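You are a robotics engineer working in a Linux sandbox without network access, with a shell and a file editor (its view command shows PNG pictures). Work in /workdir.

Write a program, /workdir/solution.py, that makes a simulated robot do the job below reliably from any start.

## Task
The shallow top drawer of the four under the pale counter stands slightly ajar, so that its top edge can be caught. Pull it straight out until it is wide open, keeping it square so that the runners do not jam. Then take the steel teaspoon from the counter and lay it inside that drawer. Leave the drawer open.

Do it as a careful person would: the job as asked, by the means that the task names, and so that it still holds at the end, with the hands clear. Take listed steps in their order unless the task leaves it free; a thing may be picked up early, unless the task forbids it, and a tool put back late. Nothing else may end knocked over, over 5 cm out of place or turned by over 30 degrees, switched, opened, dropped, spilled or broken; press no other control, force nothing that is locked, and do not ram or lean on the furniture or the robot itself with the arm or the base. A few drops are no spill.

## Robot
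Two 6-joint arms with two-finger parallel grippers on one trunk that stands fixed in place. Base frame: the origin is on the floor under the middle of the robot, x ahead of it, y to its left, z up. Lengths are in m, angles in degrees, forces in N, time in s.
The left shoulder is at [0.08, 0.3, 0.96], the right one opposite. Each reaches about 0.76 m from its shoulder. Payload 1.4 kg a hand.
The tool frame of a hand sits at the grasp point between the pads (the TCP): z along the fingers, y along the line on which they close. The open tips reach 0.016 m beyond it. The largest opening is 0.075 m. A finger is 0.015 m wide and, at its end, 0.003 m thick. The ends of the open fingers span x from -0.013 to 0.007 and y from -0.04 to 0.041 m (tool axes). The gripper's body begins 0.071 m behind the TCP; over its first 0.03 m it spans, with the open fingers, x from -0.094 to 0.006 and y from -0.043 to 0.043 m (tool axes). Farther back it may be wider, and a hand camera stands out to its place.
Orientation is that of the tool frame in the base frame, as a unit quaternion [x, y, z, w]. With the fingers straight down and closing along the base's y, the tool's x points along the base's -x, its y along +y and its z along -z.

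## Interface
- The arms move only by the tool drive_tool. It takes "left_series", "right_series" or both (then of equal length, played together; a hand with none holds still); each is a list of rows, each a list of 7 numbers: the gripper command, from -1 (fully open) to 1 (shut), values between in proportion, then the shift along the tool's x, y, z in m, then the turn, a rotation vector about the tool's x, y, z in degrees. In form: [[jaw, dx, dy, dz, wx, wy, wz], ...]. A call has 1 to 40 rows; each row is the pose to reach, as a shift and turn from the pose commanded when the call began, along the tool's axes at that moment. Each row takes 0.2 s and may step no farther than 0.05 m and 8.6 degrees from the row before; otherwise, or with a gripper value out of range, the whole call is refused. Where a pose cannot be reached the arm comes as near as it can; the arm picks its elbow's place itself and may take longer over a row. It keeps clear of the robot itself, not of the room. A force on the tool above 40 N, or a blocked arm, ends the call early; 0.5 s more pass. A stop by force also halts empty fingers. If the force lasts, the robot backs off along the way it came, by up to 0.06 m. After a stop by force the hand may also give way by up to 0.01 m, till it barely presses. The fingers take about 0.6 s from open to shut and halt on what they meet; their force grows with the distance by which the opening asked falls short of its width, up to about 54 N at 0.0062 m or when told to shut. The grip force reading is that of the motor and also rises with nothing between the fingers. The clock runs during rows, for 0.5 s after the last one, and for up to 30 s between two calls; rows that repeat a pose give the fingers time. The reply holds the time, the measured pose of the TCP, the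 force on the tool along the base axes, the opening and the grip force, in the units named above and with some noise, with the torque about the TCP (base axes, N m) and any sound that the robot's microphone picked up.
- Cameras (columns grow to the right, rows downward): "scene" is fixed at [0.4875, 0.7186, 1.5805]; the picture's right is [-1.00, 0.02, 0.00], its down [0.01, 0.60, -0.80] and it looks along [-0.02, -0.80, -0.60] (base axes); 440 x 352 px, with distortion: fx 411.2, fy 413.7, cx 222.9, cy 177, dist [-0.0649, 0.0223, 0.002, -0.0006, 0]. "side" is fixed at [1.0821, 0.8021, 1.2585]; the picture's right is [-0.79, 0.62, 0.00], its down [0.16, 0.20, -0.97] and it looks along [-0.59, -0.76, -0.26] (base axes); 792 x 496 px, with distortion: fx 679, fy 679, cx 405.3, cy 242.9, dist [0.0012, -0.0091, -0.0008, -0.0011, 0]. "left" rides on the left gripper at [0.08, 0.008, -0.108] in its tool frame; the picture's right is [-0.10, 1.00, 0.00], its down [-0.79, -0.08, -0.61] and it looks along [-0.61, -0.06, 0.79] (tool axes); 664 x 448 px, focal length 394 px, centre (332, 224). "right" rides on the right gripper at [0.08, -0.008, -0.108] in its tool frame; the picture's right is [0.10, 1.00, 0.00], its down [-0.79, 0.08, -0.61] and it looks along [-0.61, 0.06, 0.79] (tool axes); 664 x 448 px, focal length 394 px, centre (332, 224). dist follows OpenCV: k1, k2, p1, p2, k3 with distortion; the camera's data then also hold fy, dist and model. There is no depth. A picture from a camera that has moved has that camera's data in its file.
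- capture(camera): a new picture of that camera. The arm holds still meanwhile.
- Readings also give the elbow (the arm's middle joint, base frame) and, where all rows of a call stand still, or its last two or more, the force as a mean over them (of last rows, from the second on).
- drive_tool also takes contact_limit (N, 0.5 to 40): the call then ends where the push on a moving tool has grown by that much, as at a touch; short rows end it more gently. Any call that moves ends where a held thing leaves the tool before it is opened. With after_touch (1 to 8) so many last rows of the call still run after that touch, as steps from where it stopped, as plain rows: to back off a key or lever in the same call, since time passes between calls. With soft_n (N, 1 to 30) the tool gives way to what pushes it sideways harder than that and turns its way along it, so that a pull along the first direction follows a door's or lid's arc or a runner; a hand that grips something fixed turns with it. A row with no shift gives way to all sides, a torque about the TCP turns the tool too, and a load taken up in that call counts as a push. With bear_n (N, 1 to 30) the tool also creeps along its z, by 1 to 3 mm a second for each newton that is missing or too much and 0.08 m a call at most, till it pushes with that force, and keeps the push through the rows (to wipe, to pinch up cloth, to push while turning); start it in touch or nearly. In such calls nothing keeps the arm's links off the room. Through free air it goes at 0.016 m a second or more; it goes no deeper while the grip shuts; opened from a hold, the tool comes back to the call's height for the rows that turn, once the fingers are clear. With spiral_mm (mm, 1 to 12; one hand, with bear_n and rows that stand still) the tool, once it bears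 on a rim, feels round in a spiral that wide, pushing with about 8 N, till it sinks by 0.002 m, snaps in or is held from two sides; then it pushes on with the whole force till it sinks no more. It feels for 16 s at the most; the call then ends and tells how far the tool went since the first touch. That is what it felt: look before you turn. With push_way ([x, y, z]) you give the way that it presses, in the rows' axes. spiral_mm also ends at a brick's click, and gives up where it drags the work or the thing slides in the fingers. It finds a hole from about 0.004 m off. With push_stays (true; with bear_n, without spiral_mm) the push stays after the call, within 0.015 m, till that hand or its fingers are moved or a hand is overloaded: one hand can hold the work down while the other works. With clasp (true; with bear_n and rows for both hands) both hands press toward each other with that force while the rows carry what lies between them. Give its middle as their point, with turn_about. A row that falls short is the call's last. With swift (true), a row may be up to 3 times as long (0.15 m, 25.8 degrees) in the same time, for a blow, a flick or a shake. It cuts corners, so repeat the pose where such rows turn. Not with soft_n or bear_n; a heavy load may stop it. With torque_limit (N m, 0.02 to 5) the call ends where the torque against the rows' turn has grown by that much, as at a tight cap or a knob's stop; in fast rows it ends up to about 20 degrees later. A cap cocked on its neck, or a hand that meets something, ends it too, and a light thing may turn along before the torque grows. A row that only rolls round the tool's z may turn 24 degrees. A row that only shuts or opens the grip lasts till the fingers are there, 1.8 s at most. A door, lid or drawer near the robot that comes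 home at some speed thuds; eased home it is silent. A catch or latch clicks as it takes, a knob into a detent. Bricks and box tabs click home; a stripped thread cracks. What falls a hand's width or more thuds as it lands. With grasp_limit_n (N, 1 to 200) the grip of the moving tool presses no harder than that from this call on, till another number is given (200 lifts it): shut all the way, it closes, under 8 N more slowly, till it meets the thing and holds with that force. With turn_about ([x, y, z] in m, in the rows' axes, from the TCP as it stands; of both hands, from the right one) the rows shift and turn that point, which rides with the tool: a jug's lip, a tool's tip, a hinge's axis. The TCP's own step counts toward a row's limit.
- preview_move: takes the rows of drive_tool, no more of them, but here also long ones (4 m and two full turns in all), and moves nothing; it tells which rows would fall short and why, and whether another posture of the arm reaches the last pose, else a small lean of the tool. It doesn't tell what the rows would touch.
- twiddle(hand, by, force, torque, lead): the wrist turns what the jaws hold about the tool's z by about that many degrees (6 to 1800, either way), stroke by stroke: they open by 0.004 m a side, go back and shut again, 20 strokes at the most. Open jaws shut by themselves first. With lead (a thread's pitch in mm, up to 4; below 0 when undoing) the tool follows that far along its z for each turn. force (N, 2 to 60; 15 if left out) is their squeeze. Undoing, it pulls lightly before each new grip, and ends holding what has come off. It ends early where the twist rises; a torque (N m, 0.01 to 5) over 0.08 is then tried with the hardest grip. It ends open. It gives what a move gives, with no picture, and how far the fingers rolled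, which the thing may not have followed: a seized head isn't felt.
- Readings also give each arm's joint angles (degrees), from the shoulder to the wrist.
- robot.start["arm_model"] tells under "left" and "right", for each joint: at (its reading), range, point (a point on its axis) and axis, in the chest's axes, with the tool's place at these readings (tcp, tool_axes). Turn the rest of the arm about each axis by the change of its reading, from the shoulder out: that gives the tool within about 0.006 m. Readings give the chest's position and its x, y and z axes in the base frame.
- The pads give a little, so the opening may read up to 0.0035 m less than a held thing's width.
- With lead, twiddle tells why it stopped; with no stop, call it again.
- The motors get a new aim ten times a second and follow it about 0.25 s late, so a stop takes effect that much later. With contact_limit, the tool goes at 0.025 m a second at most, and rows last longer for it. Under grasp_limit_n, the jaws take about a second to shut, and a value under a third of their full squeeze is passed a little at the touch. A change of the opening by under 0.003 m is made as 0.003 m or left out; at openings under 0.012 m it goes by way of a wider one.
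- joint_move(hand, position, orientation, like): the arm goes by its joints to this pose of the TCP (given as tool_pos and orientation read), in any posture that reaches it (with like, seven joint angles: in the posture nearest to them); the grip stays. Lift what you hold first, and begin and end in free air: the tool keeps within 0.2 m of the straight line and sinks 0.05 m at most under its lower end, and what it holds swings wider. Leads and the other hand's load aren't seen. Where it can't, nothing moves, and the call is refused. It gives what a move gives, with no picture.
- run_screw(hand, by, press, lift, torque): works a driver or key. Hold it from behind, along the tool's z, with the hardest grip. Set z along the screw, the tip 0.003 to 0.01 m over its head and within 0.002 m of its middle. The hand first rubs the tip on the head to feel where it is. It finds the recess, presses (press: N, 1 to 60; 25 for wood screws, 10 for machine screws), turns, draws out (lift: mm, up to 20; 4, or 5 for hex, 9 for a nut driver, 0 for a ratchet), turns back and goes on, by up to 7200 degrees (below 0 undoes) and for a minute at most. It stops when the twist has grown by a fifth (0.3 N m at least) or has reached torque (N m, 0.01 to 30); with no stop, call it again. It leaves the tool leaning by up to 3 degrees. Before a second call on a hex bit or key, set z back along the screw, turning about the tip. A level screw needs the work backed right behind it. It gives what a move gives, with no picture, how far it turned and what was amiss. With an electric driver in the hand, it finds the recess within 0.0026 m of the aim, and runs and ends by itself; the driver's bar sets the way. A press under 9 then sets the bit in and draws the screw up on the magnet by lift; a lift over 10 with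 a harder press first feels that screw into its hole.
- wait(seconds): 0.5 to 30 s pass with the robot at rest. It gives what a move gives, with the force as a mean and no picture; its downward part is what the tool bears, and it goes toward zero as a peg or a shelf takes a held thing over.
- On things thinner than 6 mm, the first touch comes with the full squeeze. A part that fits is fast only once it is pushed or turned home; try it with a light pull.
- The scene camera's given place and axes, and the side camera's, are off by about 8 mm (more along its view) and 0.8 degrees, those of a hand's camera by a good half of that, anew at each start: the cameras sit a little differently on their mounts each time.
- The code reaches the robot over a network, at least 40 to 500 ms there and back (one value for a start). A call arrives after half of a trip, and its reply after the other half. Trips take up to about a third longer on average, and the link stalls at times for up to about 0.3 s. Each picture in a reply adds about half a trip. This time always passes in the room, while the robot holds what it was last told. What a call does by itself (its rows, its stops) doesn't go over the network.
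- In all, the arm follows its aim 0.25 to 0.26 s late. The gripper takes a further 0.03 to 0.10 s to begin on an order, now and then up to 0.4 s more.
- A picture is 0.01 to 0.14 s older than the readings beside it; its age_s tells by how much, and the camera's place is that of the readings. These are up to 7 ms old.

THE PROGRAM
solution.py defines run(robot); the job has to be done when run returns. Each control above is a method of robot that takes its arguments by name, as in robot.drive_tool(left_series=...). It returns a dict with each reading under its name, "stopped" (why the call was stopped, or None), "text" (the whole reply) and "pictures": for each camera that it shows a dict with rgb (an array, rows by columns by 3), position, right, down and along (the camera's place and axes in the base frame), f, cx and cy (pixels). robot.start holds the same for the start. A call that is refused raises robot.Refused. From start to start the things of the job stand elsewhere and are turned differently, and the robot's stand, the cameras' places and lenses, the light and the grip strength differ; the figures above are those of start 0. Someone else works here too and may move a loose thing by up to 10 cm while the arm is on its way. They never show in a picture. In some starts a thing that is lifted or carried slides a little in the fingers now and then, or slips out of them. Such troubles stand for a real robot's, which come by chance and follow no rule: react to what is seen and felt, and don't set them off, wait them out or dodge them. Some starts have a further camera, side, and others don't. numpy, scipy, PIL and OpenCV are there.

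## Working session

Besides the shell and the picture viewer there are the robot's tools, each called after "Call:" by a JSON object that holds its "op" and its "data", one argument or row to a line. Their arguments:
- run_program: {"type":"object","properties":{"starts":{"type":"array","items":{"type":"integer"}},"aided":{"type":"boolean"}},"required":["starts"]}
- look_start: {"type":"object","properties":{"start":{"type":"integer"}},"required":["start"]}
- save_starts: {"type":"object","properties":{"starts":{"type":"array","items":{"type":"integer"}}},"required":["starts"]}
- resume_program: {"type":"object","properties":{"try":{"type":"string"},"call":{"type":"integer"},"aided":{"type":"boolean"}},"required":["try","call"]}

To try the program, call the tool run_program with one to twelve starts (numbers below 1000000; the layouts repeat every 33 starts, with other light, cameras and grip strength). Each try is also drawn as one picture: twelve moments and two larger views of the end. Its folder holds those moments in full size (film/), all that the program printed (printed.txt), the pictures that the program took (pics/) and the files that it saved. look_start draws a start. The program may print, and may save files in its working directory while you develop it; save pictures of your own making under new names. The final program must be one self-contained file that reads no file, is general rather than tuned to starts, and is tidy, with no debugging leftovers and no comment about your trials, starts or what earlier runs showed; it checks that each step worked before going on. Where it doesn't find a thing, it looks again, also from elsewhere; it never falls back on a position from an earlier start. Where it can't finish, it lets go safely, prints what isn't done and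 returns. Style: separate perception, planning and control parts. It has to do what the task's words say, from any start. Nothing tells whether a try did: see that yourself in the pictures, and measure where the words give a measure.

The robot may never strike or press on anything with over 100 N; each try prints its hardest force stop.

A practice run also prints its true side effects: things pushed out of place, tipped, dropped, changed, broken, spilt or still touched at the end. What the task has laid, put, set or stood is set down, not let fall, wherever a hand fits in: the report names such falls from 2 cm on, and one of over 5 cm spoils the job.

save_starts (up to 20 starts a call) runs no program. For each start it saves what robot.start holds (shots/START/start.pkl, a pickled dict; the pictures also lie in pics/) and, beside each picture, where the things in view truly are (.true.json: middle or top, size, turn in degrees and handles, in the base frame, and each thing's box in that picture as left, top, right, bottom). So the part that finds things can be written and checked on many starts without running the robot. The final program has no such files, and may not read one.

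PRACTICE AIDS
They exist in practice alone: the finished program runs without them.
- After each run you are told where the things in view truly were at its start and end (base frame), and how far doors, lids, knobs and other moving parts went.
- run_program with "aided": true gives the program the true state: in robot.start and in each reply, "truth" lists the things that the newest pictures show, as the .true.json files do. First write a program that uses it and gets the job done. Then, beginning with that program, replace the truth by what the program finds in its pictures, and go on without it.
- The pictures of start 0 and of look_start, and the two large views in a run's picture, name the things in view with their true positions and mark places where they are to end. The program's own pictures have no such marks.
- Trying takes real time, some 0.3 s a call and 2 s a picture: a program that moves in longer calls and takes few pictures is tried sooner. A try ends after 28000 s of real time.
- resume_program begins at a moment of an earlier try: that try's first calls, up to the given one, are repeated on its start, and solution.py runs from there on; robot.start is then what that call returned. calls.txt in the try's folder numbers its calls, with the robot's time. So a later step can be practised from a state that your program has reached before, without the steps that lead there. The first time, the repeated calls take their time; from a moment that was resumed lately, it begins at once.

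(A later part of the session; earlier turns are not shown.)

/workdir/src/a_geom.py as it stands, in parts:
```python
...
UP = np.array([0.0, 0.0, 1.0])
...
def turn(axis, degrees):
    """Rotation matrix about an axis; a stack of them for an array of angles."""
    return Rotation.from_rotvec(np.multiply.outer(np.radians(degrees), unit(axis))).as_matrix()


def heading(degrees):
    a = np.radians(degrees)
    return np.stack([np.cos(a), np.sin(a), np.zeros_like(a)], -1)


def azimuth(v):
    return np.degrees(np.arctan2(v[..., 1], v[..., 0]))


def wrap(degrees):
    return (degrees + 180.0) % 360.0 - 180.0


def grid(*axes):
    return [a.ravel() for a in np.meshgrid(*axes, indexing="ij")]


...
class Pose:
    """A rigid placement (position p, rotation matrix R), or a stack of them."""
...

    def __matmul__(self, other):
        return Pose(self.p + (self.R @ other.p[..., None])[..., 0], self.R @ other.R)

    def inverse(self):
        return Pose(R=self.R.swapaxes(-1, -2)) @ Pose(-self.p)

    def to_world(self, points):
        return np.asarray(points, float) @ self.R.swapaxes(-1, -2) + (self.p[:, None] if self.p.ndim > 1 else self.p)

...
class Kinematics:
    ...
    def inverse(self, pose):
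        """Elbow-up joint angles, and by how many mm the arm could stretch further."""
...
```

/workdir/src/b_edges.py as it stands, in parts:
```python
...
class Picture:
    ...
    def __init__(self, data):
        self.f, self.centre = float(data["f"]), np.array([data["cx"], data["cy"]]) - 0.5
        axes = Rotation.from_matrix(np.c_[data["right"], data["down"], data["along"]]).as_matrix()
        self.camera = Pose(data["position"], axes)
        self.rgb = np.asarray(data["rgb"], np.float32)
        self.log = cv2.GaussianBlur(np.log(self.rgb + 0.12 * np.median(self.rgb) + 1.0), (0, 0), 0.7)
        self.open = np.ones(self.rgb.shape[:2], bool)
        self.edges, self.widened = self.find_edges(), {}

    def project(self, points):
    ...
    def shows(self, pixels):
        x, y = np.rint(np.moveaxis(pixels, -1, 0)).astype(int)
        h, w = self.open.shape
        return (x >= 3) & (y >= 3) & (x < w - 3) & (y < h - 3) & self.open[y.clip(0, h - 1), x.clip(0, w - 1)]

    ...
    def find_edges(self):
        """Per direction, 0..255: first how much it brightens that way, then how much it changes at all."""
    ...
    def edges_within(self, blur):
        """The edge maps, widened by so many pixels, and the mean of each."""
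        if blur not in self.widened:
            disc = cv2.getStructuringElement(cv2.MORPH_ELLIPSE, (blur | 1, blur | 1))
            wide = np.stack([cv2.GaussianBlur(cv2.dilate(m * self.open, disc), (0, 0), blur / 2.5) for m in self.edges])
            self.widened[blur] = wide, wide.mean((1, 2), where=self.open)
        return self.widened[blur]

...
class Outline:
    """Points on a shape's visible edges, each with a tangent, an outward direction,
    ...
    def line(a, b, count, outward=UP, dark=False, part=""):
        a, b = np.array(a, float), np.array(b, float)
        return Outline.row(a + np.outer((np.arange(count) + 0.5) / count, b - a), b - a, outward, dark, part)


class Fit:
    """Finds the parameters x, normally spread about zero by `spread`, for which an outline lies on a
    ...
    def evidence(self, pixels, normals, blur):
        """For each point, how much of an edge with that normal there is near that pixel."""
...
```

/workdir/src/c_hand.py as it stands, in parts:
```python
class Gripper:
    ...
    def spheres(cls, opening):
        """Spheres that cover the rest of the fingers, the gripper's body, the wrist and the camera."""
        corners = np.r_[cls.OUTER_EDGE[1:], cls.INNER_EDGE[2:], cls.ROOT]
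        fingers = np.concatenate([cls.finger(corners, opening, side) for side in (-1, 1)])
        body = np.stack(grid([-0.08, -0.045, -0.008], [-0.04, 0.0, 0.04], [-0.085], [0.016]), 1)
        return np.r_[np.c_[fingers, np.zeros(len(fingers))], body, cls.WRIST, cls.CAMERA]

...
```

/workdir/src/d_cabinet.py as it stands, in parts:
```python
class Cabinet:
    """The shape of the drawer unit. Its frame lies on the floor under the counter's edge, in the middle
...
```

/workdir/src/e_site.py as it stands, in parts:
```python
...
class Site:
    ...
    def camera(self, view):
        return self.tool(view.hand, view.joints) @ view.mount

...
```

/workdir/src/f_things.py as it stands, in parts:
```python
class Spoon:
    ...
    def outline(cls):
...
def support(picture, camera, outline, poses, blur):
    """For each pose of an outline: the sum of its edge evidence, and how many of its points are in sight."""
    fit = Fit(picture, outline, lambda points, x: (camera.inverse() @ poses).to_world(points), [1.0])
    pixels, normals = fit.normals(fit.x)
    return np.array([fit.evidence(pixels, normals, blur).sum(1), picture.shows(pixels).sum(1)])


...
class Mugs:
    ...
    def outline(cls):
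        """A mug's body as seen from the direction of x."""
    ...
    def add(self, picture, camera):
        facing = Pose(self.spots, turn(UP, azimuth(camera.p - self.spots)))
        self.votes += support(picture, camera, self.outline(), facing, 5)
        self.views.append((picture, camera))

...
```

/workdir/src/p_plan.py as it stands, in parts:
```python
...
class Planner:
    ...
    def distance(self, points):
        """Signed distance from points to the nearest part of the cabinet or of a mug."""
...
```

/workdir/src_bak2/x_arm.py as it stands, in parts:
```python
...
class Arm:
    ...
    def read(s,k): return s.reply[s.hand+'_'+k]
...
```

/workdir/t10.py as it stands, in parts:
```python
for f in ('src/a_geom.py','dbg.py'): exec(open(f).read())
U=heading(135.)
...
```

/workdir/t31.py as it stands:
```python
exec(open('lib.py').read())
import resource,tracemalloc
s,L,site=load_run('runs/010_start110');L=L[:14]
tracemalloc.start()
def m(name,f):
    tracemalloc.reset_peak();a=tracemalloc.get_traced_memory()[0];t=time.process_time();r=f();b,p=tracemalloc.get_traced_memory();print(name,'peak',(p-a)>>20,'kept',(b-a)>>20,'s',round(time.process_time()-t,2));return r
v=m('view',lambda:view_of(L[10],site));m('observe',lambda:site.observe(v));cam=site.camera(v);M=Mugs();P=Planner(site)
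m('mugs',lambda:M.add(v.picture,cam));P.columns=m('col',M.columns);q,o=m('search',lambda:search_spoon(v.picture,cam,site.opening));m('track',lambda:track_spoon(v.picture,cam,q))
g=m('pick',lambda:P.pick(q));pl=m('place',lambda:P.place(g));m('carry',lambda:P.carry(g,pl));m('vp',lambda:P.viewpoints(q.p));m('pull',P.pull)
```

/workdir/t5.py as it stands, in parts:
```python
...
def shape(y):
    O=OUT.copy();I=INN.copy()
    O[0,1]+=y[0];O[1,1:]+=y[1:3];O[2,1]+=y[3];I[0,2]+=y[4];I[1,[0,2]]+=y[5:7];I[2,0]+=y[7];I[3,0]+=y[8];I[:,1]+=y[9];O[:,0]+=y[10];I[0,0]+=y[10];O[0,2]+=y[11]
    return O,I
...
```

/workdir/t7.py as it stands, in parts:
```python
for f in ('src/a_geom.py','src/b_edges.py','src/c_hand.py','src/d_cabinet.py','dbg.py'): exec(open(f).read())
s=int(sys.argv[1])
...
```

```bash
cd /workdir && cat src/f_things.py
```

```text
class Spoon:
    """The shape of the teaspoon. Its frame lies on the surface under its middle, with x toward the bowl."""

    LENGTH = 0.14
    HANDLE = np.array([[-0.068, 0.0035, 0.0035], [-0.058, 0.0046, 0.002], [-0.04, 0.0045, 0.004],
                       [-0.02, 0.0036, 0.008], [0.0, 0.0027, 0.012], [0.02, 0.0025, 0.0135]])
    BOWL, BOWL_RADII = np.array([0.047, 0.0, 0.012]), np.array([0.0235, 0.0145, 0.0])
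    FACE_UP, FACE_DOWN = Pose(), Pose([0.0, 0.0, 0.0135], turn([1, 0, 0], 180.0))

    @classmethod
    def outline(cls):
        rim = heading(np.linspace(-160.0, 160.0, 24))
        rows = [Outline.row(cls.BOWL + rim * cls.BOWL_RADII, np.cross(UP, rim) * cls.BOWL_RADII, rim, False, "bowl")]
        for side in (-1, 1):
            edge = cls.HANDLE * [1, side, 1]
            rows += [Outline.line(a, b, 3, [0, side, 0], part="handle") for a, b in zip(edge, edge[1:])]
        rows.append(Outline.line([-0.07, -0.002, 0.004], [-0.07, 0.002, 0.004], 2, [-1, 0, 0], part="handle"))
        return Outline(rows)


class SpoonSighting:
    """The spoon's outline fitted to a picture, starting from a guess of its pose."""

    SPREAD = np.array([0.004, 0.004, 0.002, 0.05, 0.02, 0.04])

    def __init__(self, picture, camera, guess, doubt=1.0, face=Spoon.FACE_UP):
        def place(points, x):
            return (camera.inverse() @ guess @ Pose().nudged(x) @ face).to_world(points)

        self.picture = picture
        self.fit = Fit(picture, Spoon.outline(), place, self.SPREAD * [doubt, doubt, 1, 1, 1, doubt])
        self.fit.search((int(5 * doubt), 3, 2), int(400 * doubt)).refine((3, 2, 2))
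        fitted = guess @ Pose().nudged(self.fit.x)
        self.pose = Pose([*fitted.p[:2], guess.p[2]], turn(UP, azimuth(fitted.R[:, 0])))
        self.edges = self.fit.evidence(*self.fit.normals(self.fit.x), 3)
        self.match = self.edges.sum() / max(self.fit.visible.sum(), 20)

    def probe(self, image, points):
        """An image's values at points of the spoon's frame, and which of these are in sight."""
        pixels = self.picture.project(self.fit.place(points, self.fit.x))
        return self.picture.sample(image, pixels[None])[0], self.picture.shows(pixels)

    def likeness(self):
        """The log-odds that this is the spoon: edges all round it, a glinting bowl, plain surroundings,
        and the same surface on both sides of the handle."""
        outline, visible = self.fit.outline, self.fit.visible
        handle = outline.part == "handle"
        if min(visible.mean(), visible[~handle].mean()) < 0.7:
            return -np.inf
        sections = np.split(np.arange(len(visible)), [6, 12, 18, 24, 31, 39, 46])
        weakest = np.sort([self.edges[s][visible[s]].mean() for s in sections if visible[s].sum() > 2])[:2].mean()
        inside = np.concatenate([heading(np.arange(0.0, 360.0, 15.0)) * size for size in (0.3, 0.55, 0.8)])
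        bowl, shown = self.probe(self.picture.log.mean(2), Spoon.BOWL + inside * Spoon.BOWL_RADII)
        glint = min(np.ptp(np.percentile(bowl[shown], [8, 92])), 0.8)
        around, shown = self.probe(self.picture.texture(1.2, 0.15), outline.points * [1, 1, 0.5] + 0.018 * outline.outward)
        clutter = around[shown].sum() / max(shown.sum(), 1)
        beside = outline.points[handle & (outline.outward[:, 1] > 0)] + [0.0, 0.004, 0.0]
        (left, left_shown), (right, right_shown) = (self.probe(self.picture.log, beside * [1, s, 1]) for s in (1, -1))
        shown = left_shown & right_shown
        step = np.abs(left - right).mean(1).clip(max=0.3)[shown].sum() / max(shown.sum(), 1)
        return 14 * weakest + 8 * self.edges[handle & visible].mean() + 5 * glint - 110 * clutter - 16 * step - 6.5


def resting_places(camera, picture, opening):
    """A grid of the points on the counter and on the drawer's floor that a picture shows from near."""
    step = 0.004
    counter = grid(np.arange(-0.3, 0.04, step), np.arange(Cabinet.FREE_END, 0.8, step), [Cabinet.TOP])
    drawer = grid(np.arange(-0.1, opening + Cabinet.INNER_FRONT, step),
                  np.arange(-Cabinet.INNER_HALF, Cabinet.INNER_HALF, step), [Cabinet.FLOOR])
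    points = np.r_[np.stack(counter, 1), np.stack(drawer, 1)]
    sight = camera.p - points
    pixels_per_metre = picture.f * sight[:, 2] / (sight ** 2).sum(1)
    points = points[picture.shows(picture.project(camera.to_local(points))) & (pixels_per_metre > 400)]
    return points[~Cabinet.hides(points, camera.p, opening)]


def support(picture, camera, outline, poses, blur):
    """For each pose of an outline: the sum of its edge evidence, and how many of its points are in sight."""
    fit = Fit(picture, outline, lambda points, x: (camera.inverse() @ poses).to_world(points), [1.0])
    pixels, normals = fit.normals(fit.x)
    return np.array([fit.evidence(pixels, normals, blur).sum(1), picture.shows(pixels).sum(1)])


def search_spoon(picture, camera, opening):
    """Tries the spoon with its bowl on each glinting spot. Returns the likeliest pose and its log-odds."""
    spots = resting_places(camera, picture, opening)
    if len(spots) == 0:
        return None, -np.inf
    glint = cv2.GaussianBlur(picture.texture(0.1, 0.25), (0, 0), 1.5)

    def mean_glint(radius):
        ring = spots[:, None] + Spoon.BOWL[2] * UP + radius * heading(np.arange(0.0, 360.0, 45.0))
        return picture.sample(glint, picture.project(camera.to_local(ring))).mean(1)

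    spots = spots[np.argsort(mean_glint(0.032) - (mean_glint(0.006) + mean_glint(0.013)) / 2)[:400]]
    which, yaw = grid(np.arange(len(spots)), np.arange(0.0, 360.0, 5.0))
    poses = Pose(spots[which] - Spoon.BOWL[0] * heading(yaw), turn(UP, yaw))
    score = support(picture, camera, Spoon.outline(), poses, 5)[0]
    score[(poses.p[:, 2] > Cabinet.WALL_TOP) & (poses.p[:, 0] > 0.02)] = -np.inf
    found = []
    for _ in range(8):
        guess = poses[score.argmax()]
        seen = SpoonSighting(picture, camera, guess)
        found.append((seen.pose, seen.likeness()))
        score[np.linalg.norm(poses.p - guess.p, axis=1) < 0.025] = -np.inf
    return max(found, key=lambda candidate: candidate[1])


def track_spoon(picture, camera, expected):
    """The spoon's pose if a close picture shows it about where it is expected, else None."""
    seen = max((SpoonSighting(picture, camera, expected, 1.6, face) for face in (Spoon.FACE_UP, Spoon.FACE_DOWN)),
               key=lambda sighting: sighting.match)
    return seen.pose if seen.match > 0.45 and alike(seen.pose, expected) else None


def alike(one, other):
    """Whether two poses of the spoon are the same, as far as pictures tell."""
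    way = one.way_to(other)
    return np.linalg.norm(way[:3]) < 0.018 and abs(way[5]) < np.radians(15.0)


class Mugs:
    """Gathers from several pictures where mugs stand on the counter."""

    RADIUS, HEIGHT = 0.039, 0.095
    HANDLE = np.array([[0.046, 0.0, 0.08], [0.061, 0.0, 0.079], [0.072, 0.0, 0.062], [0.07, 0.0, 0.042],
                       [0.058, 0.0, 0.025], [0.044, 0.0, 0.018]])

    def __init__(self):
        self.spots = np.stack(grid(np.arange(-0.36, -0.03, 0.004), np.arange(-0.28, 0.7, 0.004), [Cabinet.TOP]), 1)
        self.votes, self.views = np.zeros((2, len(self.spots))), []

    @classmethod
    def outline(cls):
        """A mug's body as seen from the direction of x."""
        rim, foot = heading(np.arange(0.0, 360.0, 15.0)), heading(np.linspace(-55.0, 55.0, 8))
        rows = [Outline.row(cls.RADIUS * rim + cls.HEIGHT * UP, np.cross(UP, rim), rim, False, "rim"),
                Outline.row(0.037 * foot + 0.002 * UP, np.cross(UP, foot), foot, False, "foot")]
        for side in heading(np.array([-84.0, 84.0])):
            rows.append(Outline.line(cls.RADIUS * side + 0.012 * UP, cls.RADIUS * side + cls.HEIGHT * UP, 10, side))
        return Outline(rows)

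    def add(self, picture, camera):
        facing = Pose(self.spots, turn(UP, azimuth(camera.p - self.spots)))
        self.votes += support(picture, camera, self.outline(), facing, 5)
        self.views.append((picture, camera))

    def handle_direction(self, spot):
        yaw = np.arange(0.0, 360.0, 10.0)
        outline = Outline([Outline.line(a, b, 3) for a, b in zip(self.HANDLE, self.HANDLE[1:])])
        evidence, count = sum(support(picture, camera, outline, Pose(spot, turn(UP, yaw)), 9)
                              * (np.abs(wrap(yaw - azimuth(camera.p - spot))) < 125) for picture, camera in self.views)
        return heading(yaw[(evidence / (count + 25)).argmax()])

    def columns(self):
        """Upright cylinders (x, y, radius) round each mug's body and handle."""
        score, columns = self.votes[0] / (self.votes[1] + 30), []
        while score.max() > 0.33:
            spot = self.spots[score.argmax()]
            columns += [[*spot[:2], self.RADIUS], [*(spot + 0.058 * self.handle_direction(spot))[:2], 0.02]]
            score[np.linalg.norm(self.spots - spot, axis=1) < 0.09] = 0.0
        return np.reshape(columns, (-1, 3))
```

```bash
cd /workdir && cat src/p_plan.py
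```

```text
# ======================================================================
# Planning: poses and paths, all in the cabinet's frame
# ======================================================================

def lookout(yaw):
    """Joint angles that hold the hand high and near the shoulder, with its camera looking ahead and down.
    The yaw counts toward the other arm."""
    return np.array([yaw, -3.0, 86.0, 72.0, 90.0, 0.0])


def polyline(corners, count=12):
    return np.concatenate([np.linspace(a, b, count) for a, b in zip(corners, corners[1:])])


def shortfall(value, wanted):
    """0 where the value is as large as wanted, 1 where it is zero."""
    return np.maximum(1.0 - value / wanted, 0.0) ** 2


def minimise(cost, mean, spread, rounds=10, tries=120):
    """Cross-entropy search; cost takes a stack of candidates."""
    rng, best = np.random.default_rng(0), mean[None]
    for _ in range(rounds):
        candidates = np.r_[best, mean + spread * rng.standard_normal((tries,) + mean.shape)]
        best = candidates[np.argsort(cost(candidates))[:tries // 10]]
        mean, spread = best.mean(0), 0.3 * spread + 0.7 * best.std(0)
    return best[0]


def pinching(stance):
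    """The tool's pose for a stance (x, y, z, toward, tilt, bank): turned as by tool_axes, it pinches
    at that point of a level surface, with its fingertips just on it."""
    R = tool_axes(stance[..., 3], stance[..., 4], stance[..., 5])
    lowest = (R[..., 2, :] @ Gripper.fingertips(0.01)[:, :3].T).min(-1)
    return Pose(stance[..., :3] - (R @ Gripper.PINCH_POINT) * [1, 1, 0] - np.multiply.outer(lowest, UP), R)


def raised(stance, up, back=0.0):
    shift = up * UP - back * heading(stance[..., 3])
    return stance + np.concatenate([shift, np.zeros_like(shift)], -1)


class Grasp:
    """How a hand pinches the spoon: its stance, and how far ahead of the fingertips the spoon's middle comes to lie."""

    def __init__(self, hand, stance, ahead):
        self.hand, self.stance, self.ahead = hand, stance, ahead

    def spoon_points(self, stances):
        """Points along the held spoon at a stance or a stack of them."""
        along = self.ahead + np.linspace(-0.55, 0.55, 5) * Spoon.LENGTH
        return stances[..., None, :3] + along[:, None] * heading(stances[..., 3, None])


class Planner:
    PLATFORM_FRONT = 0.16
    BAR_OPENING, SPOON_OPENING, RELEASE_OPENING = 0.046, 0.05, 0.03
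    HOVER, ABOVE = (0.06, 0.05), (0.035, 0.012)

    def __init__(self, site):
        self.site, self.columns = site, []

    def distance(self, points):
        """Signed distance from points to the nearest part of the cabinet or of a mug."""
        x, z = self.site.opening, Cabinet.BAR_HEIGHTS[0]
        bar = [[x + Cabinet.FACE, -Cabinet.BAR_HALF, z - 0.006], [x + 0.006, Cabinet.BAR_HALF, z + 0.006]]
        gaps = [np.maximum(low - points, points - high) for low, high in np.r_[Cabinet.boxes(x), [bar]]]
        for *centre, radius in self.columns:
            aside = np.linalg.norm(points[..., :2] - centre, axis=-1) - radius
            gaps.append(np.stack([aside, points[..., 2] - Cabinet.TOP - Mugs.HEIGHT], -1))
        return np.min([np.linalg.norm(gap.clip(0), axis=-1) + gap.max(-1).clip(max=0) for gap in gaps], 0)

    def clearance(self, tools, spheres):
        return (self.distance(tools.to_world(spheres[:, :3])) - spheres[:, 3]).min(-1)

    def slack(self, hand, *tools):
        return np.min([self.site.joints(hand, tool)[1] for tool in tools], 0)

    def route(self, hand, start, goal):
        """A path of joint angles that keeps clear of the room, by way of higher postures where needed."""
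        spheres = np.r_[Gripper.spheres(Gripper.WIDEST), Gripper.fingertips(Gripper.WIDEST)]
        best = (np.inf, None)
        for first, last in zip(*grid([0.0, 0.2, 0.5, 1.0], [0.0, 0.2, 0.5, 1.0])):
            path = polyline([start, start + first * (lookout(start[0]) - start),
                             goal + last * (lookout(goal[0]) - goal), goal])
            room = self.clearance(self.site.tool(hand, path), spheres)
            wanted = min(room[0], room[-1], 0.04)
            cost = 200 * (wanted - room.min()) + first + last
            if room.min() > min(wanted, 0.01) - 0.004 and cost < best[0]:
                best = (cost, path)
        return best[1]

    def room_for_drawer(self):
        """The opening at which a corner of the drawer's front would meet the robot's own platform."""
        cabinet = self.site.cabinet(self.site.x)
        corners = cabinet.to_world([[Cabinet.FACE, side * Cabinet.FRONT_HALF, 0.0] for side in (-1, 1)])
        return (corners[:, 0].min() - self.PLATFORM_FRONT) / max(-cabinet.R[0, 0], 1e-3)

    def wide_open(self):
        return min(Cabinet.TRAVEL - 0.012, self.room_for_drawer() - 0.014)

    def pull(self):
        """The hand and its grasp on the middle of the bar with which one straight pull opens the drawer."""
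        roll, swing, pitch = grid([-90.0, 90.0], np.arange(-35.0, 36.0, 5.0), np.arange(10.0, 46.0, 2.5))
        R = turn([0, -1, 0], pitch) @ turn(UP, swing) @ tool_axes(180.0, 90.0, roll=roll)
        grasps = Pose([self.site.opening, 0.0, Cabinet.BAR_HEIGHTS[0]], R).backed_off(-0.003)
        stroke = [grasps.shifted([x, 0, 0]) for x in np.linspace(0, self.wide_open() - self.site.opening, 10)]
        options = []
        for hand in HANDS:
            slack = self.slack(hand, grasps.backed_off(0.09), *stroke, stroke[-1].backed_off(0.05))
            cost = 10 * shortfall(slack, 20.0) + (swing / 30) ** 2 + ((pitch - 20) / 20) ** 2
            options.append((np.where(slack > -3, cost, np.inf).min(), hand, grasps[cost.argmin()]))
        cost, hand, grasp = min(options, key=lambda option: option[0])
        return (hand, grasp) if cost < np.inf else None

    def viewpoint(self, hand, target, distance, facing):
        """Joint angles that show a point from about this far, in the free picture above the fingers."""
        aside, tilt, away = grid(np.arange(-60.0, 61.0, 5.0), np.arange(10.0, 46.0, 2.5), np.arange(0.8, 1.5, 0.1))
        toward = azimuth(target - self.site.shoulder(hand)) + aside
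        R = tool_axes(toward, tilt)
        sight = unit([-0.38, 0.0, 0.92])
        tools = Pose(target, R) @ Pose(Gripper.LENS + np.outer(away * distance, sight)).inverse()
        q, slack = self.site.joints(hand, tools)
        room = self.clearance(tools, np.r_[Gripper.spheres(Gripper.WIDEST), Gripper.fingertips(Gripper.WIDEST)])
        high_enough = (tools.p[:, 2] > Cabinet.TOP + Mugs.HEIGHT + 0.04) | (tools.p[:, 0] > 0.08)
        cost = (wrap(toward - facing) / 30) ** 2 + (tilt / 25) ** 2 + ((away - 1) / 0.3) ** 2 + shortfall(slack, 8.0)
        cost[(slack < 0) | (room < 0.04) | ~high_enough] = np.inf
        return q[cost.argmin()] if cost.min() < np.inf else None

    def viewpoints(self, target):
        """Hands and joint angles that show a point from different sides, the nearer hand first."""
        near, far = sorted(HANDS, key=lambda hand: np.linalg.norm(target - self.site.shoulder(hand)))
        options = [(hand, self.viewpoint(hand, target, distance, azimuth(target - self.site.shoulder(hand)) + aside))
                   for hand, distance, aside in ((near, 0.37, 0.0), (near, 0.33, -25.0), (far, 0.37, 0.0), (near, 0.33, 25.0))]
        return [(hand, q) for hand, q in options if q is not None]

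    @staticmethod
    def search_spots(first):
        """Points that cover the counter and the drawer's floor, beginning at the given one or amid the counter."""
        counter = np.stack(grid([-0.1], np.arange(-0.15, 0.66, 0.2), [Cabinet.TOP]), 1)
        spots = np.r_[counter, np.stack(grid([0.07, 0.24], [-0.12, 0.12], [Cabinet.FLOOR]), 1)]
        if first is None:
            first, spots = counter[len(counter) // 2], np.delete(spots, len(counter) // 2, 0)
        return [first, *spots[np.argsort(np.linalg.norm((spots - first) * [1, 1, 2], axis=1))]]

    def pick(self, spoon):
        """The best grasp on the spoon, or None. The closing fingers turn it straight if it lies askew between them."""
        along, aside, tilt, bank = grid([-0.055, -0.03, -0.015, 0.0, 0.015, Spoon.BOWL[0]], np.arange(-70.0, 71.0, 5.0),
                                        np.arange(10.0, 61.0, 2.5), [-15.0, 0.0, 15.0])
        points = spoon.to_world(np.outer(along, [1, 0, 0]))
        options = []
        for hand in HANDS:
            toward = azimuth(points - self.site.shoulder(hand)) + aside
            askew = np.abs(wrap(2 * (toward - azimuth(spoon.R[:, 0])))) / 2
            stances = np.c_[points, toward, tilt, bank]
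            slack = self.slack(hand, *(pinching(raised(stances, *by)) for by in ((0, 0), self.ABOVE, self.HOVER)))
            possible = (slack > 0) & (askew <= 60)
            room = np.zeros(len(stances))
            room[possible] = np.min([self.clearance(pinching(raised(stances[possible], *by)), Gripper.spheres(self.SPOON_OPENING))
                                     for by in ((0, 0), self.ABOVE, self.HOVER)], 0)
            cost = ((askew / 25) ** 2 + (aside / 50) ** 2 + ((tilt - 28) / 15) ** 2 + (along / 0.025) ** 2
                    + 8 * (along > 0.03) + (bank / 6) ** 2 + 4 * shortfall(slack, 12.0) + 15 * shortfall(room, 0.018))
            cost[room <= 0.0] = np.inf
            best = cost.argmin()
            ahead = -along[best] * np.sign(spoon.R[:, 0] @ heading(toward[best]))
            options.append((cost[best], Grasp(hand, stances[best], ahead)))
        cost, grasp = min(options, key=lambda option: option[0])
        return grasp if cost < np.inf else None

    def place(self, grasp):
        """The stance that lays the spoon on the drawer's floor, away from its walls, or None."""
        hand, picked, front = grasp.hand, grasp.stance, self.site.opening + Cabinet.INNER_FRONT
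        x, y, aside, tilt, bank = grid(np.arange(0.1, front, 0.04), np.arange(-0.15, 0.16, 0.015),
                                       np.arange(-60.0, 61.0, 15.0), np.arange(15.0, 46.0, 5.0), [-15.0, 0.0, 15.0])
        points = np.c_[x, y, np.full(len(x), Cabinet.FLOOR)]
        toward = picked[3] + wrap(azimuth(points - self.site.shoulder(hand)) + aside - picked[3])
        stances = np.c_[points, toward, tilt, bank]
        out, across, _ = np.moveaxis(grasp.spoon_points(stances), -1, 0)
        margin = np.min([out, front - out, Cabinet.INNER_HALF - np.abs(across)], 0).min(-1) - 0.012
        slack = self.slack(hand, pinching(stances), pinching(raised(stances, 0.06)))
        possible = (slack > 0) & (margin > 0)
        room = np.zeros(len(x))
        room[possible] = self.clearance(pinching(stances[possible]), Gripper.spheres(self.RELEASE_OPENING))
        cost = (4 * shortfall(slack, 10.0) + 20 * shortfall(room, 0.025) + 3 * shortfall(margin, 0.05)
                + ((tilt - picked[4]) / 12) ** 2 + ((toward - picked[3]) / 70) ** 2 + (bank / 20) ** 2 + (x / 0.4) ** 2)
        cost[room <= 0.0] = np.inf
        return stances[cost.argmin()] if cost.min() < np.inf else None

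    def carry(self, grasp, placed):
        """A low path of joint angles from above the grasp to above the stance in the drawer, which keeps
        the spoon over the counter or the drawer where the arm's reach allows."""
        hand, start, end = grasp.hand, raised(grasp.stance, *self.ABOVE), raised(placed, 0.04)
        spoon = pinching(grasp.stance).to_local(grasp.spoon_points(grasp.stance))
        spheres = np.r_[Gripper.spheres(0.0), np.c_[spoon, np.full(len(spoon), 0.005)]]

        def stances(vias):
            return polyline([np.broadcast_to(start, vias[:, 0].shape), *vias.swapaxes(0, 1), end], 7)

        def cost(vias):
            path = stances(vias)
            tools = pinching(path.reshape(-1, 6))
            slack = self.slack(hand, tools).reshape(path.shape[:2])
            room = self.clearance(tools, spheres).reshape(path.shape[:2])
            steps = np.diff(path, axis=0)
            lengths = np.linalg.norm(steps[..., :3], axis=-1)
            x, y, z = np.moveaxis(path[1:, :, :3], -1, 0)
            overhang = np.minimum(x + 0.035, np.abs(y) - Cabinet.INNER_HALF + 0.05).clip(0)
            return ((3 + 40 * (z - Cabinet.TOP).clip(0) + 400 * overhang) * lengths).sum(0) \
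                + np.abs(steps[..., 3:] / [60, 20, 20]).sum((0, 2)) \
                + 4 * shortfall(slack, 6.0).max(0) + 15 * shortfall(room, 0.028).max(0)

        vias = np.linspace(start, end, 5)[1:-1]
        vias[:2, 2] = start[2]
        vias = minimise(cost, vias, np.array([0.05, 0.05, 0.03, 12.0, 6.0, 4.0]), rounds=14)
        return self.site.joints(hand, pinching(stances(vias[None])[:, 0]))[0]
```

```bash
cd /workdir && cat src/r_arm.py src/s_job.py src/y_dev.py
```

```text
# ======================================================================
# Control
# ======================================================================

class Stuck(Exception):
    """A step of the job cannot be done."""


class Arm:
    """Moves one arm along paths of joint angles and takes its pictures."""

    ROW_TURN, MOST_ROWS = 6.0, 40

    def __init__(self, robot, readings, site, hand):
        self.robot, self.readings, self.site, self.hand = robot, readings, site, hand
        self.kinematics, self.jaw = site.kinematics[hand], -1.0
        picture = Picture(robot.start["pictures"][hand])
        self.camera = HandCamera(picture, self.read_pose)
        self.camera.calibrate(picture, self.opening)
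        self.camera_settled = False

    @property
    def opening(self):
        return self.readings[self.hand + "_opening"]

    @property
    def holds(self):
        return self.jaw == 1.0 and self.opening > 0.0008

    @property
    def read_pose(self):
        return Pose(self.readings[self.hand + "_tool_pos"],
                    Rotation.from_quat(self.readings[self.hand + "_orientation"]).as_matrix())

    @property
    def joints(self):
        return self.kinematics.inverse(self.read_pose)[0]

    @property
    def pose(self):
        return self.site.tool(self.hand, self.joints)

    def look(self):
        picture = Picture(self.robot.capture(camera=self.hand)["pictures"][self.hand])
        if not self.camera_settled:
            self.camera.calibrate(picture, self.opening)
            self.camera_settled = self.camera.share > 0
        self.camera.mask(picture, self.opening)
        q = self.kinematics.inverse(picture.camera @ self.camera.nominal.inverse())[0]
        return View(self.hand, picture, q, self.camera.mount)

    def send(self, shifts, turns, **options):
        """One call of rows. Returns whether it ran to its end."""
        rows = np.c_[np.full(len(shifts), self.jaw), shifts, turns].tolist()
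        reply = self.robot.drive_tool(**{self.hand + "_series": rows}, **options)
        self.readings.update(reply)
        return not reply["stopped"]

    def follow(self, path, pace=0.03, **options):
        """Drives from where the arm stands through a dense path of joint angles, `pace` metres to a row.
        Returns whether nothing stopped it."""
        path = np.r_[[self.joints], path]
        poses = self.kinematics.forward(path)
        steps = poses[:-1].way_to(poses[1:])
        rows = np.maximum(np.linalg.norm(steps[:, :3], axis=1) / pace,
                          np.degrees(np.linalg.norm(steps[:, 3:], axis=1)) / self.ROW_TURN)
        rows = np.r_[0.0, np.cumsum(rows + 1e-6)]
        at = np.linspace(0, rows[-1], int(np.ceil(rows[-1])) + 1)
        poses = self.kinematics.forward(np.stack([np.interp(at, rows, angles) for angles in path.T], 1))
        for first in range(0, len(at) - 1, self.MOST_ROWS):
            moves = poses[first].inverse() @ poses[first + 1:first + 1 + self.MOST_ROWS]
            if not self.send(moves.p, Rotation.from_matrix(moves.R).as_rotvec(degrees=True), **options):
                return False
        return True

    def move(self, goal, pace=0.02, **options):
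        """Drives straight to a true pose."""
        return self.follow(self.site.joints(self.hand, self.pose.line_to(goal))[0], pace, **options)

    def settle(self, goal, within=0.003, pace=0.02):
        """Drives straight to a true pose and makes up for what the soft joints fall short by."""
        for _ in range(3):
            if not self.move(goal, pace):
                return False
            if np.linalg.norm(self.pose.p - goal.p) < within:
                break
        return True

    def grip(self, opening, **options):
        self.jaw = float(np.clip(1 - 2 * opening / Gripper.WIDEST, -1, 1))
        self.send(np.zeros((1, 3)), np.zeros((1, 3)), **options)


class Job:
    """The steps of the job, each with its check."""

    PARKED = lookout(-25.0)

    def __init__(self, robot):
        readings = dict(robot.start)
        chest = Pose(readings["chest position"], Rotation.from_matrix(np.transpose(readings["chest axes"])).as_matrix())
        self.site = Site({hand: Kinematics(readings["arm_model"][hand], chest) for hand in HANDS})
        self.planner, self.mugs = Planner(self.site), Mugs()
        self.arms = {hand: Arm(robot, readings, self.site, hand) for hand in HANDS}
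        self.to_do = ["open the top drawer wide", "lay the teaspoon in the drawer"]
        self.working_arm = self.grasp = None

    def do(self):
        self.find_cabinet()
        self.calibrate_arms()
        self.open_drawer()
        self.to_do.pop(0)
        self.put_spoon_away()
        self.to_do = ["leave the drawer wide open"]
        self.measure_drawer()
        self.open_drawer()
        self.to_do = ["draw the hands clear"]
        if not self.park():
            raise Stuck("the way is blocked")

    def let_go(self):
        """Puts a held spoon back, opens the fingers and draws the hand clear."""
        arm = self.working_arm
        if arm is not None:
            if self.grasp is not None and arm.holds:
                self.put_back(arm)
            arm.grip(Planner.BAR_OPENING)
            self.park()

    # Moving about

    def travel(self, arm, goal):
        """Takes an arm to the given joint angles, once the other is out of its way."""
        if self.working_arm is not arm:
            self.park()
        self.working_arm = arm
        path = self.planner.route(arm.hand, arm.joints, goal)
        return path is not None and arm.follow(path)

    def park(self):
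        arm = self.working_arm
        for _ in range(3):
            if arm is None or self.travel(arm, self.PARKED):
                self.working_arm = None
                return True
            arm.move(arm.pose.backed_off(0.03).shifted(0.04 * UP))
        return False

    def look(self, arm):
        """A new picture, and the camera's pose as the cabinet in it confirms."""
        view = arm.look()
        self.site.observe(view)
        return view.picture, self.site.camera(view)

    # The drawer

    def find_cabinet(self):
        """Raises both hands and turns each in turn until its camera shows the drawers."""
        for arm in self.arms.values():
            lift = arm.kinematics.inverse(arm.read_pose.line_to(arm.read_pose.shifted(0.08 * UP)))[0]
            arm.follow(np.r_[lift, polyline([lift[-1], lookout(0.0), self.PARKED])])
        for arm in self.arms.values():
            for yaw in (30.0, 5.0, 55.0, 18.0, -25.0, -55.0):
                arm.follow(polyline([arm.joints, lookout(yaw)]))
                view = arm.look()
                seen = search_cabinet(view, arm.kinematics.forward(view.joints))
                if seen is not None:
                    self.site.begin(seen)
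                    self.working_arm = arm
                    return
            arm.follow(polyline([arm.joints, self.PARKED]))
        raise Stuck("the drawers were not found")

    def calibrate_arms(self):
        """Shows each arm the handles, which tells how its readings err."""
        for arm in self.arms.values():
            for target, distance in (([0.0, 0.0, 0.72], 0.55), ([0.05, 0.0, 0.8], 0.35)):
                goal = self.planner.viewpoint(arm.hand, np.array(target), distance, 180.0)
                if goal is not None and self.travel(arm, goal):
                    self.look(arm)

    def drawer_is_open(self):
        return self.planner.wide_open() - 0.025 < self.site.opening < self.planner.room_for_drawer() - 0.003

    def open_drawer(self):
        for _ in range(4):
            if self.drawer_is_open():
                return
            plan = self.planner.pull()
            if plan is None:
                raise Stuck("the drawer's handle is out of reach")
            self.pull_drawer(self.arms[plan[0]], plan[1].R)
        if not self.drawer_is_open():
            raise Stuck("the drawer does not come out far enough")

    def pull_drawer(self, arm, R):
        def on_bar():
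            return Pose([self.site.opening, 0.0, Cabinet.BAR_HEIGHTS[0]], R).backed_off(-0.003)

        arm.grip(Planner.BAR_OPENING)
        if not self.travel(arm, self.site.joints(arm.hand, on_bar().backed_off(0.09))[0]):
            return
        self.look(arm)
        arm.settle(on_bar().backed_off(0.04))
        self.look(arm)
        if arm.settle(on_bar(), 0.005, pace=0.01):
            arm.grip(0.0)
            start = arm.pose.p[0]
            if 0.005 < arm.opening < 0.02:
                self.slide(arm, start + self.planner.wide_open() - self.site.opening)
            self.site.drawer_moved(arm.pose.p[0] - start, 0.02)
        clear = arm.pose.backed_off(0.05)
        arm.grip(0.06)
        arm.move(clear, pace=0.015)
        self.look(arm)

    @staticmethod
    def slide(arm, end):
        """Moves the gripped handle along the runners to x = end, the last of the way slowly."""
        for short, pace in ((0.025, 0.012), (0.0, 0.005), (0.0, 0.005)):
            way = end - arm.pose.p[0]
            if abs(way) > short + 0.004 and not arm.move(arm.pose.shifted([way - np.sign(way) * short, 0, 0]), pace, soft_n=6):
                arm.settle(arm.pose.shifted([-0.012 * np.sign(way), 0, 0]), 0.004, pace=0.005)
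                return

    def measure_drawer(self):
        """Looks at the drawer's front to tell anew how far out it is."""
        self.site.drawer_moved(0.0, 0.015)
        front = np.array([self.site.opening + Cabinet.FRONT_BACK, 0.0, Cabinet.WALL_TOP])
        for hand, goal in self.planner.viewpoints(front):
            if self.travel(self.arms[hand], goal):
                self.look(self.arms[hand])
                if self.site.covariance[3, 3] < 0.005 ** 2:
                    return

    # The spoon

    def put_spoon_away(self):
        spoon, misses, unmoved = self.find_spoon(None), 0, False
        for _ in range(8):
            self.grasp = self.planner.pick(spoon)
            placed = None if self.grasp is None else self.planner.place(self.grasp)
            if placed is None:
                raise Stuck("the teaspoon lies out of reach" if self.grasp is None else "no place in the drawer is in reach")
            arm = self.arms[self.grasp.hand]
            if not self.approach(arm, spoon, unmoved):
                before, spoon = spoon, self.find_spoon(spoon.p)
                unmoved = alike(before, spoon)
                continue
            held = self.pinch(arm, 0.002 + 0.002 * min(misses, 2))
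            laid = held and self.carry(arm, placed)
            misses, unmoved = misses + (not held), False
            spoon = self.find_spoon(self.withdraw(arm))
            if laid and spoon.p[2] < Cabinet.WALL_TOP:
                return
        raise Stuck("the teaspoon could not be picked up and laid down")

    def sight_spoon(self, spot, side):
        """Looks at a spot from one of its sides. Returns the pose of what may be the spoon there, and its log-odds."""
        options = self.planner.viewpoints(spot)
        if options:
            hand, goal = options[side % len(options)]
            if self.travel(self.arms[hand], goal):
                picture, camera = self.look(self.arms[hand])
                self.mugs.add(picture, camera)
                self.planner.columns = self.mugs.columns()
                return search_spoon(picture, camera, self.site.opening)
        return None, -np.inf

    def find_spoon(self, first):
        """Goes over the counter and the drawer until two pictures from different sides agree on the spoon."""
        for side in (0, 2, 3):
            for spot in self.planner.search_spots(first):
                spoon, odds = self.sight_spoon(spot, side)
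                for further in (1, 2, 3):
                    if odds < -1.5:
                        break
                    again, more = self.sight_spoon(spoon.p, side + further)
                    if again is not None and alike(spoon, again) and odds + more > 2.0:
                        return again if more > odds - 3.0 else spoon
                    spoon, odds = (again, more) if more > odds - 2.0 else (spoon, odds - 2.0)
        raise Stuck("the teaspoon was not found")

    def approach(self, arm, spoon, unmoved):
        """Brings the open fingers just over the spoon and corrects the grasp by what the camera shows on the way.
        Returns False where the spoon is no longer seen there, unless it was lately found unmoved."""
        arm.grip(Planner.SPOON_OPENING)
        if not self.travel(arm, self.site.joints(arm.hand, pinching(raised(self.grasp.stance, *Planner.HOVER)))[0]):
            return False
        for last in (False, True):
            picture, camera = self.look(arm)
            seen = track_spoon(picture, camera, spoon)
            other, odds = search_spoon(picture, camera, self.site.opening)
            if seen is not None and (odds < 2.0 or alike(other, spoon)):
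                self.grasp.stance[:3] = seen.to_world(spoon.to_local(self.grasp.stance[:3]))
                spoon = seen
            elif not unmoved:
                return False
            if not last and not arm.settle(pinching(raised(self.grasp.stance, *Planner.ABOVE))):
                return False
        return True

    def pinch(self, arm, depth):
        """Lowers the fingertips onto the surface, shuts them and lifts. Returns whether they hold the spoon."""
        if arm.settle(pinching(raised(self.grasp.stance, -depth)), pace=0.008):
            arm.grip(0.0)
        if arm.holds:
            arm.settle(pinching(raised(self.grasp.stance, *Planner.ABOVE)), 0.008, pace=0.008)
        return arm.holds

    def carry(self, arm, placed):
        """Takes the spoon into the drawer. Returns whether it was set down there."""
        arrived = arm.follow(self.planner.carry(self.grasp, placed), pace=0.02)
        if arm.holds and not arrived:
            self.put_back(arm)
        return arrived and arm.holds and self.set_down(arm, placed)

    def put_back(self, arm):
        self.travel(arm, self.site.joints(arm.hand, pinching(raised(self.grasp.stance, *Planner.ABOVE)))[0])
        self.set_down(arm, self.grasp.stance)

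    @staticmethod
    def set_down(arm, stance):
        """Lowers the spoon onto the surface and lets go. Returns whether it was held all the way down."""
        down = pinching(raised(stance, -0.002))
        arm.settle(pinching(raised(stance, 0.02)), 0.005)
        if not arm.settle(down, pace=0.006) and arm.holds:
            arm.move(down.shifted(0.006 * UP), pace=0.004)
        laid = arm.holds and arm.pose.p[2] < down.p[2] + 0.015
        arm.grip(Planner.RELEASE_OPENING)
        return laid

    @staticmethod
    def withdraw(arm):
        """Opens the fingers and raises them. Returns the point of the counter or the drawer that lay under them."""
        x, y, z = arm.pose.to_world(Gripper.PINCH_POINT)
        surface = Cabinet.TOP if x < Cabinet.EDGE and z > Cabinet.SLAB_BOTTOM else Cabinet.FLOOR
        if arm.opening < Planner.RELEASE_OPENING - 0.005:
            arm.grip(Planner.RELEASE_OPENING)
        if z < surface + 0.04:
            arm.move(arm.pose.shifted((surface + 0.06 - z) * UP))
        arm.grip(Gripper.WIDEST)
        return np.array([x, y, surface])


def run(robot):
    job = Job(robot)
    try:
        job.do()
    except (Stuck, robot.Refused) as reason:
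        print(f"Not done: {', '.join(job.to_do)} ({reason}).")
        with contextlib.suppress(robot.Refused):
            job.let_go()
    else:
        print("Done: the top drawer is wide open and the teaspoon lies in it.")


import pickle,time,traceback
np.set_printoptions(precision=4,suppress=True,linewidth=170)
LOG=[];S=[];TAG=['']
def note(*a): print(*a)
def say(*a): S.append(' '.join(str(x) for x in a));note('##',*a)
class Spy:
    def __init__(s,robot): s.robot,s.start,s.Refused=robot,robot.start,robot.Refused; s.job=None
    def capture(s,camera):
        s.pending=s.robot.capture(camera=camera);return s.pending
    def drive_tool(s,**kw):
        r=s.robot.drive_tool(**kw);s.t=r['t']
        h='left' if 'left_series' in kw else 'right';rows=kw[h+'_series']
        extra={k:v for k,v in r.items() if not(k.startswith(('left_','right_','chest','stops so')) or k in('text','t','truth','pictures','stopped') or 'joints allow' in k)}
        P=s.job.arms[h].kinematics.inverse(Pose(r[h+'_tool_pos'],Rotation.from_quat(r[h+'_orientation']).as_matrix()))[0]
        note(' ',h[0],'t',r['t'],'n',len(rows),'at',s.job.site.tool(h,P).p.round(4),'q',P.round(),'F',r[h+'_ft_force'],'op',r[h+'_opening'],r[h+'_grasp_force'],r['stopped'] or '',extra or '')
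        if r['stopped'] or extra: say('!',TAG[0],r['t'],(r['stopped'] or '')[:90],str(extra)[:110])
        return r
    def __getattr__(s,k): return getattr(s.robot,k)
_look=Arm.look
def look(arm):
    v=_look(arm);r=arm.robot.pending
    LOG.append(dict(hand=arm.hand,pic=r['pictures'][arm.hand],truth=r.get('truth') or [],q=v.joints,opening=arm.opening,mount=(v.mount.p,v.mount.R),x=arm.site.x.copy(),P=arm.site.covariance.copy(),tag=TAG[0]))
    return v
Arm.look=look
_obs=Site.observe
def observe(site,view):
    before=site.tool(view.hand,view.joints);seen=_obs(site,view)
    if seen is None: note('  look',len(LOG)-1,TAG[0],'none')
    else:
        w=before.way_to(seen.tool);note('  look',len(LOG)-1,TAG[0],'innov',(w[:3]*1e3).round(1),np.degrees(w[3:]).round(1),'share',round(seen.share,2),seen.count,'open',round(site.opening,4))
    LOG[-1].update(x=site.x.copy(),P=site.covariance.copy())
    return seen
Site.observe=observe
def fmt(v):
    if isinstance(v,Pose): return f"({v.p[0]:.3f},{v.p[1]:.3f},{v.p[2]:.2f},{azimuth(v.R[:,0]):.0f})"
    if isinstance(v,Grasp): return f"{v.hand[0]} {fmt(v.stance)} {v.ahead:.3f}"
    if isinstance(v,(tuple,list)): return ' '.join(fmt(a) for a in v)
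    if isinstance(v,np.ndarray): return '['+' '.join(f'{a:.3g}' for a in v.ravel())+']'
    return f'{v:.1f}' if isinstance(v,(float,np.floating)) else str(v)
def trace(cls,name,out=say,static=False,extra=None):
    f=getattr(cls,name) if cls else globals()[name]
    def g(*a,**k):
        old=TAG[0]
        if cls is Job: TAG[0]=name
        r=f(*a,**k);TAG[0]=old
        if out: out(name,len(LOG)-1,fmt(r),extra(*a) if extra else '')
        return r
    if cls: setattr(cls,name,staticmethod(g) if static else g)
    else: globals()[name]=g
for n in('find_cabinet','calibrate_arms','sight_spoon'): trace(Job,n,None)
trace(Job,'pull_drawer',extra=lambda j,*a:f'{j.site.opening:.4f} goal {j.planner.wide_open():.4f}')
trace(Job,'measure_drawer',extra=lambda j:f'{j.site.opening:.4f} +-{j.site.covariance[3,3]**.5:.4f}')
trace(Job,'find_spoon',extra=lambda j,*a:'mugs '+fmt(np.array(j.planner.columns)[::2,:2].round(2)))
trace(Job,'approach',extra=lambda j,*a:fmt(j.grasp));trace(Job,'pinch',extra=lambda j,arm,d:arm.opening);trace(Job,'carry',extra=lambda j,arm,pl:fmt(pl))
trace(None,'search_spoon',note);trace(None,'track_spoon',note)
_init=Job.__init__
def init(job,robot): robot.job=job;_init(job,robot)
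Job.__init__=init
_run=run
def run(robot):
    spy=Spy(robot)
    try: _run(spy)
    except Exception: say(traceback.format_exc()[-900:])
    finally:
        with open('log.pkl','wb') as f: pickle.dump(LOG,f)
        print(' '*2500);print('\n'.join(S));print('t',spy.t,'looks',len(LOG),'todo',spy.job.to_do)
```

```bash
cd /workdir && cp -r src src_bak3 && python - <<'E'
import re
def sub(f,a,b):
    s=open(f).read();assert s.count(a)==1,(f,a,s.count(a));open(f,'w').write(s.replace(a,b))
# geometry: batches
sub('src/a_geom.py','''    def __matmul__(self, other):''','''    def batches(self, size=1000):
        return (self[first:first + size] for first in range(0, max(len(self.p), 1), size))

    def __matmul__(self, other):''')
# picture
sub('src/b_edges.py','''        self.rgb = np.asarray(data["rgb"], np.float32)
        self.log = cv2.GaussianBlur(np.log(self.rgb + 0.12 * np.median(self.rgb) + 1.0), (0, 0), 0.7)
        self.open = np.ones(self.rgb.shape[:2], bool)
        self.edges, self.widened = self.find_edges(), {}
''','''        rgb = np.asarray(data["rgb"], np.float32)
        self.log = cv2.GaussianBlur(np.log(rgb + 0.12 * np.median(rgb) + 1.0), (0, 0), 0.7)
        self.open = np.ones(rgb.shape[:2], bool)
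        self.edges, self.widened = self.find_edges(), {}
''')
sub('src/b_edges.py','''        if blur not in self.widened:
            disc''','''        if blur not in self.widened:
            self.widened = dict(list(self.widened.items())[-2:])
            disc''')
sub('src/f_things.py','''    fit = Fit(picture, outline, lambda points, x: (camera.inverse() @ poses).to_world(points), [1.0])
    pixels, normals = fit.normals(fit.x)
    return np.array([fit.evidence(pixels, normals, blur).sum(1), picture.shows(pixels).sum(1)])
''','''    fit, sums = Fit(picture, outline, lambda points, batch: batch.to_world(points), []), []
    for batch in (camera.inverse() @ poses).batches():
        pixels, normals = fit.normals(batch)
        sums.append([fit.evidence(pixels, normals, blur).sum(1), picture.shows(pixels).sum(1)])
    return np.concatenate(sums, 1)
''')
s=open('src/f_things.py').read()
i=s.index('    def __init__(self):\n        self.spots');j=s.index('    @classmethod\n    def outline(cls):\n        """A mug')
s=s[:i]+'''    YAWS = np.arange(0.0, 360.0, 10.0)

    def __init__(self):
        self.spots = np.stack(grid(np.arange(-0.36, -0.03, 0.004), np.arange(-0.28, 0.7, 0.004), [Cabinet.TOP]), 1)
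        self.votes = np.zeros((2, len(self.spots)))
        self.handle_votes = np.zeros((len(self.spots), 2, len(self.YAWS)), np.float32)

'''+s[j:]
s=s.replace('[0.044, 0.0, 0.018]])\n\n    YAWS','[0.044, 0.0, 0.018]])\n    YAWS')
i=s.index('    def add(self, picture, camera):')
s=s[:i]+'''    def add(self, picture, camera):
        facing = Pose(self.spots, turn(UP, azimuth(camera.p - self.spots)))
        self.votes += support(picture, camera, self.outline(), facing, 5)
        handle = Outline([Outline.line(a, b, 3) for a, b in zip(self.HANDLE, self.HANDLE[1:])])
        for spot in self.spots[self.found()]:
            in_front = np.abs(wrap(self.YAWS - azimuth(camera.p - spot))) < 125
            votes = support(picture, camera, handle, Pose(spot, turn(UP, self.YAWS)), 9) * in_front
            self.handle_votes[np.linalg.norm(self.spots - spot, axis=1) < 0.03] += votes

    def found(self):
        """The indices of the spots on which mugs stand."""
        score, found = self.votes[0] / (self.votes[1] + 30), []
        while score.max() > 0.33:
            found.append(score.argmax())
            score[np.linalg.norm(self.spots - self.spots[found[-1]], axis=1) < 0.09] = 0.0
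        return found

    def columns(self):
        """Upright cylinders (x, y, radius) round each mug's body and handle."""
        columns = []
        for index in self.found():
            spot, (evidence, count) = self.spots[index], self.handle_votes[index]
            handle = spot + 0.058 * heading(self.YAWS[(evidence / (count + 25)).argmax()])
            columns += [[*spot[:2], self.RADIUS], [*handle[:2], 0.02]]
        return columns
'''
open('src/f_things.py','w').write(s)
sub('src/p_plan.py','''        return (self.distance(tools.to_world(spheres[:, :3])) - spheres[:, 3]).min(-1)
''','''        return np.concatenate([(self.distance(batch.to_world(spheres[:, :3])) - spheres[:, 3]).min(-1)
                               for batch in tools.batches()])
''')
E
grep -n "\.rgb" src/* *.py | head; python t31.py; cat dbg.py
```

```text
dbg.py:7:        g=gain or 110/np.median(p.rgb)
dbg.py:8:        im=cv2.resize(np.clip(p.rgb[...,::-1]*g,0,255).astype(np.uint8),None,fx=k,fy=k,interpolation=cv2.INTER_CUBIC)
solution.py:166:        self.rgb = np.asarray(data["rgb"], np.float32)
solution.py:167:        self.log = cv2.GaussianBlur(np.log(self.rgb + 0.12 * np.median(self.rgb) + 1.0), (0, 0), 0.7)
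solution.py:168:        self.open = np.ones(self.rgb.shape[:2], bool)
t18.py:10:    im=p.sample(p.rgb,px);ims.append((el,np.clip(im[...,::-1]*140/np.median(im),0,255).astype(np.uint8),f"{d['s']}.{d['i']} el{el:.0f} az{azimuth(e):.0f} d{np.linalg.norm(e):.2f} t{d['tilt']}"))
t21.py:6:    im=np.clip(p.rgb[...,::-1]*120/np.median(p.rgb),0,255).astype(np.uint8).copy()
t23.py:5:        p=d['view'].picture;ims.append(np.uint8(np.clip(p.rgb[...,::-1],0,255)));lab.append(f"{d['s']} {d['i']}")
t24.py:16:    k=3;g=110/np.median(p.rgb);im=cv2.resize(np.clip(p.rgb[...,::-1]*g,0,255).astype(np.uint8),None,fx=k,fy=k,interpolation=cv2.INTER_CUBIC)
t6.py:11:        im=np.clip(p.rgb[...,::-1]*110/np.median(p.rgb),0,255).astype(np.uint8)
view peak 46 kept 10 s 0.06
observe peak 41 kept 20 s 0.47
mugs peak 12 kept 0 s 0.27
col peak 1 kept 0 s 0.0
search peak 14 kept 0 s 0.75
track peak 7 kept 0 s 0.17
pick peak 14 kept 0 s 0.6
place peak 28 kept 1 s 0.22
carry peak 14 kept 0 s 1.35
vp peak 14 kept 0 s 0.27
pull peak 0 kept 0 s 0.03
import pickle,json,glob,time,os,sys
from mont import mont
np.set_printoptions(precision=4,suppress=True,linewidth=170)
def draw(fit,k=1,gain=None,im=None):
    p=fit.picture
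    if im is None:
        g=gain or 110/np.median(p.rgb)
        im=cv2.resize(np.clip(p.rgb[...,::-1]*g,0,255).astype(np.uint8),None,fx=k,fy=k,interpolation=cv2.INTER_CUBIC)
    for q,m,v in zip(fit.pixels(fit.x),fit.matched,fit.visible):
        if v: cv2.circle(im,(int((q[0]+.5)*k*4-2),int((q[1]+.5)*k*4-2)),5,(0,255,0) if m else (0,0,255),-1,cv2.LINE_AA,2)
    return im
def start(s): return pickle.load(open(f'shots/{s}/start.pkl','rb'))
def toolpose(d,h): return Pose(d[h+'_tool_pos'],Rotation.from_quat(d[h+'_orientation']).as_matrix())
```

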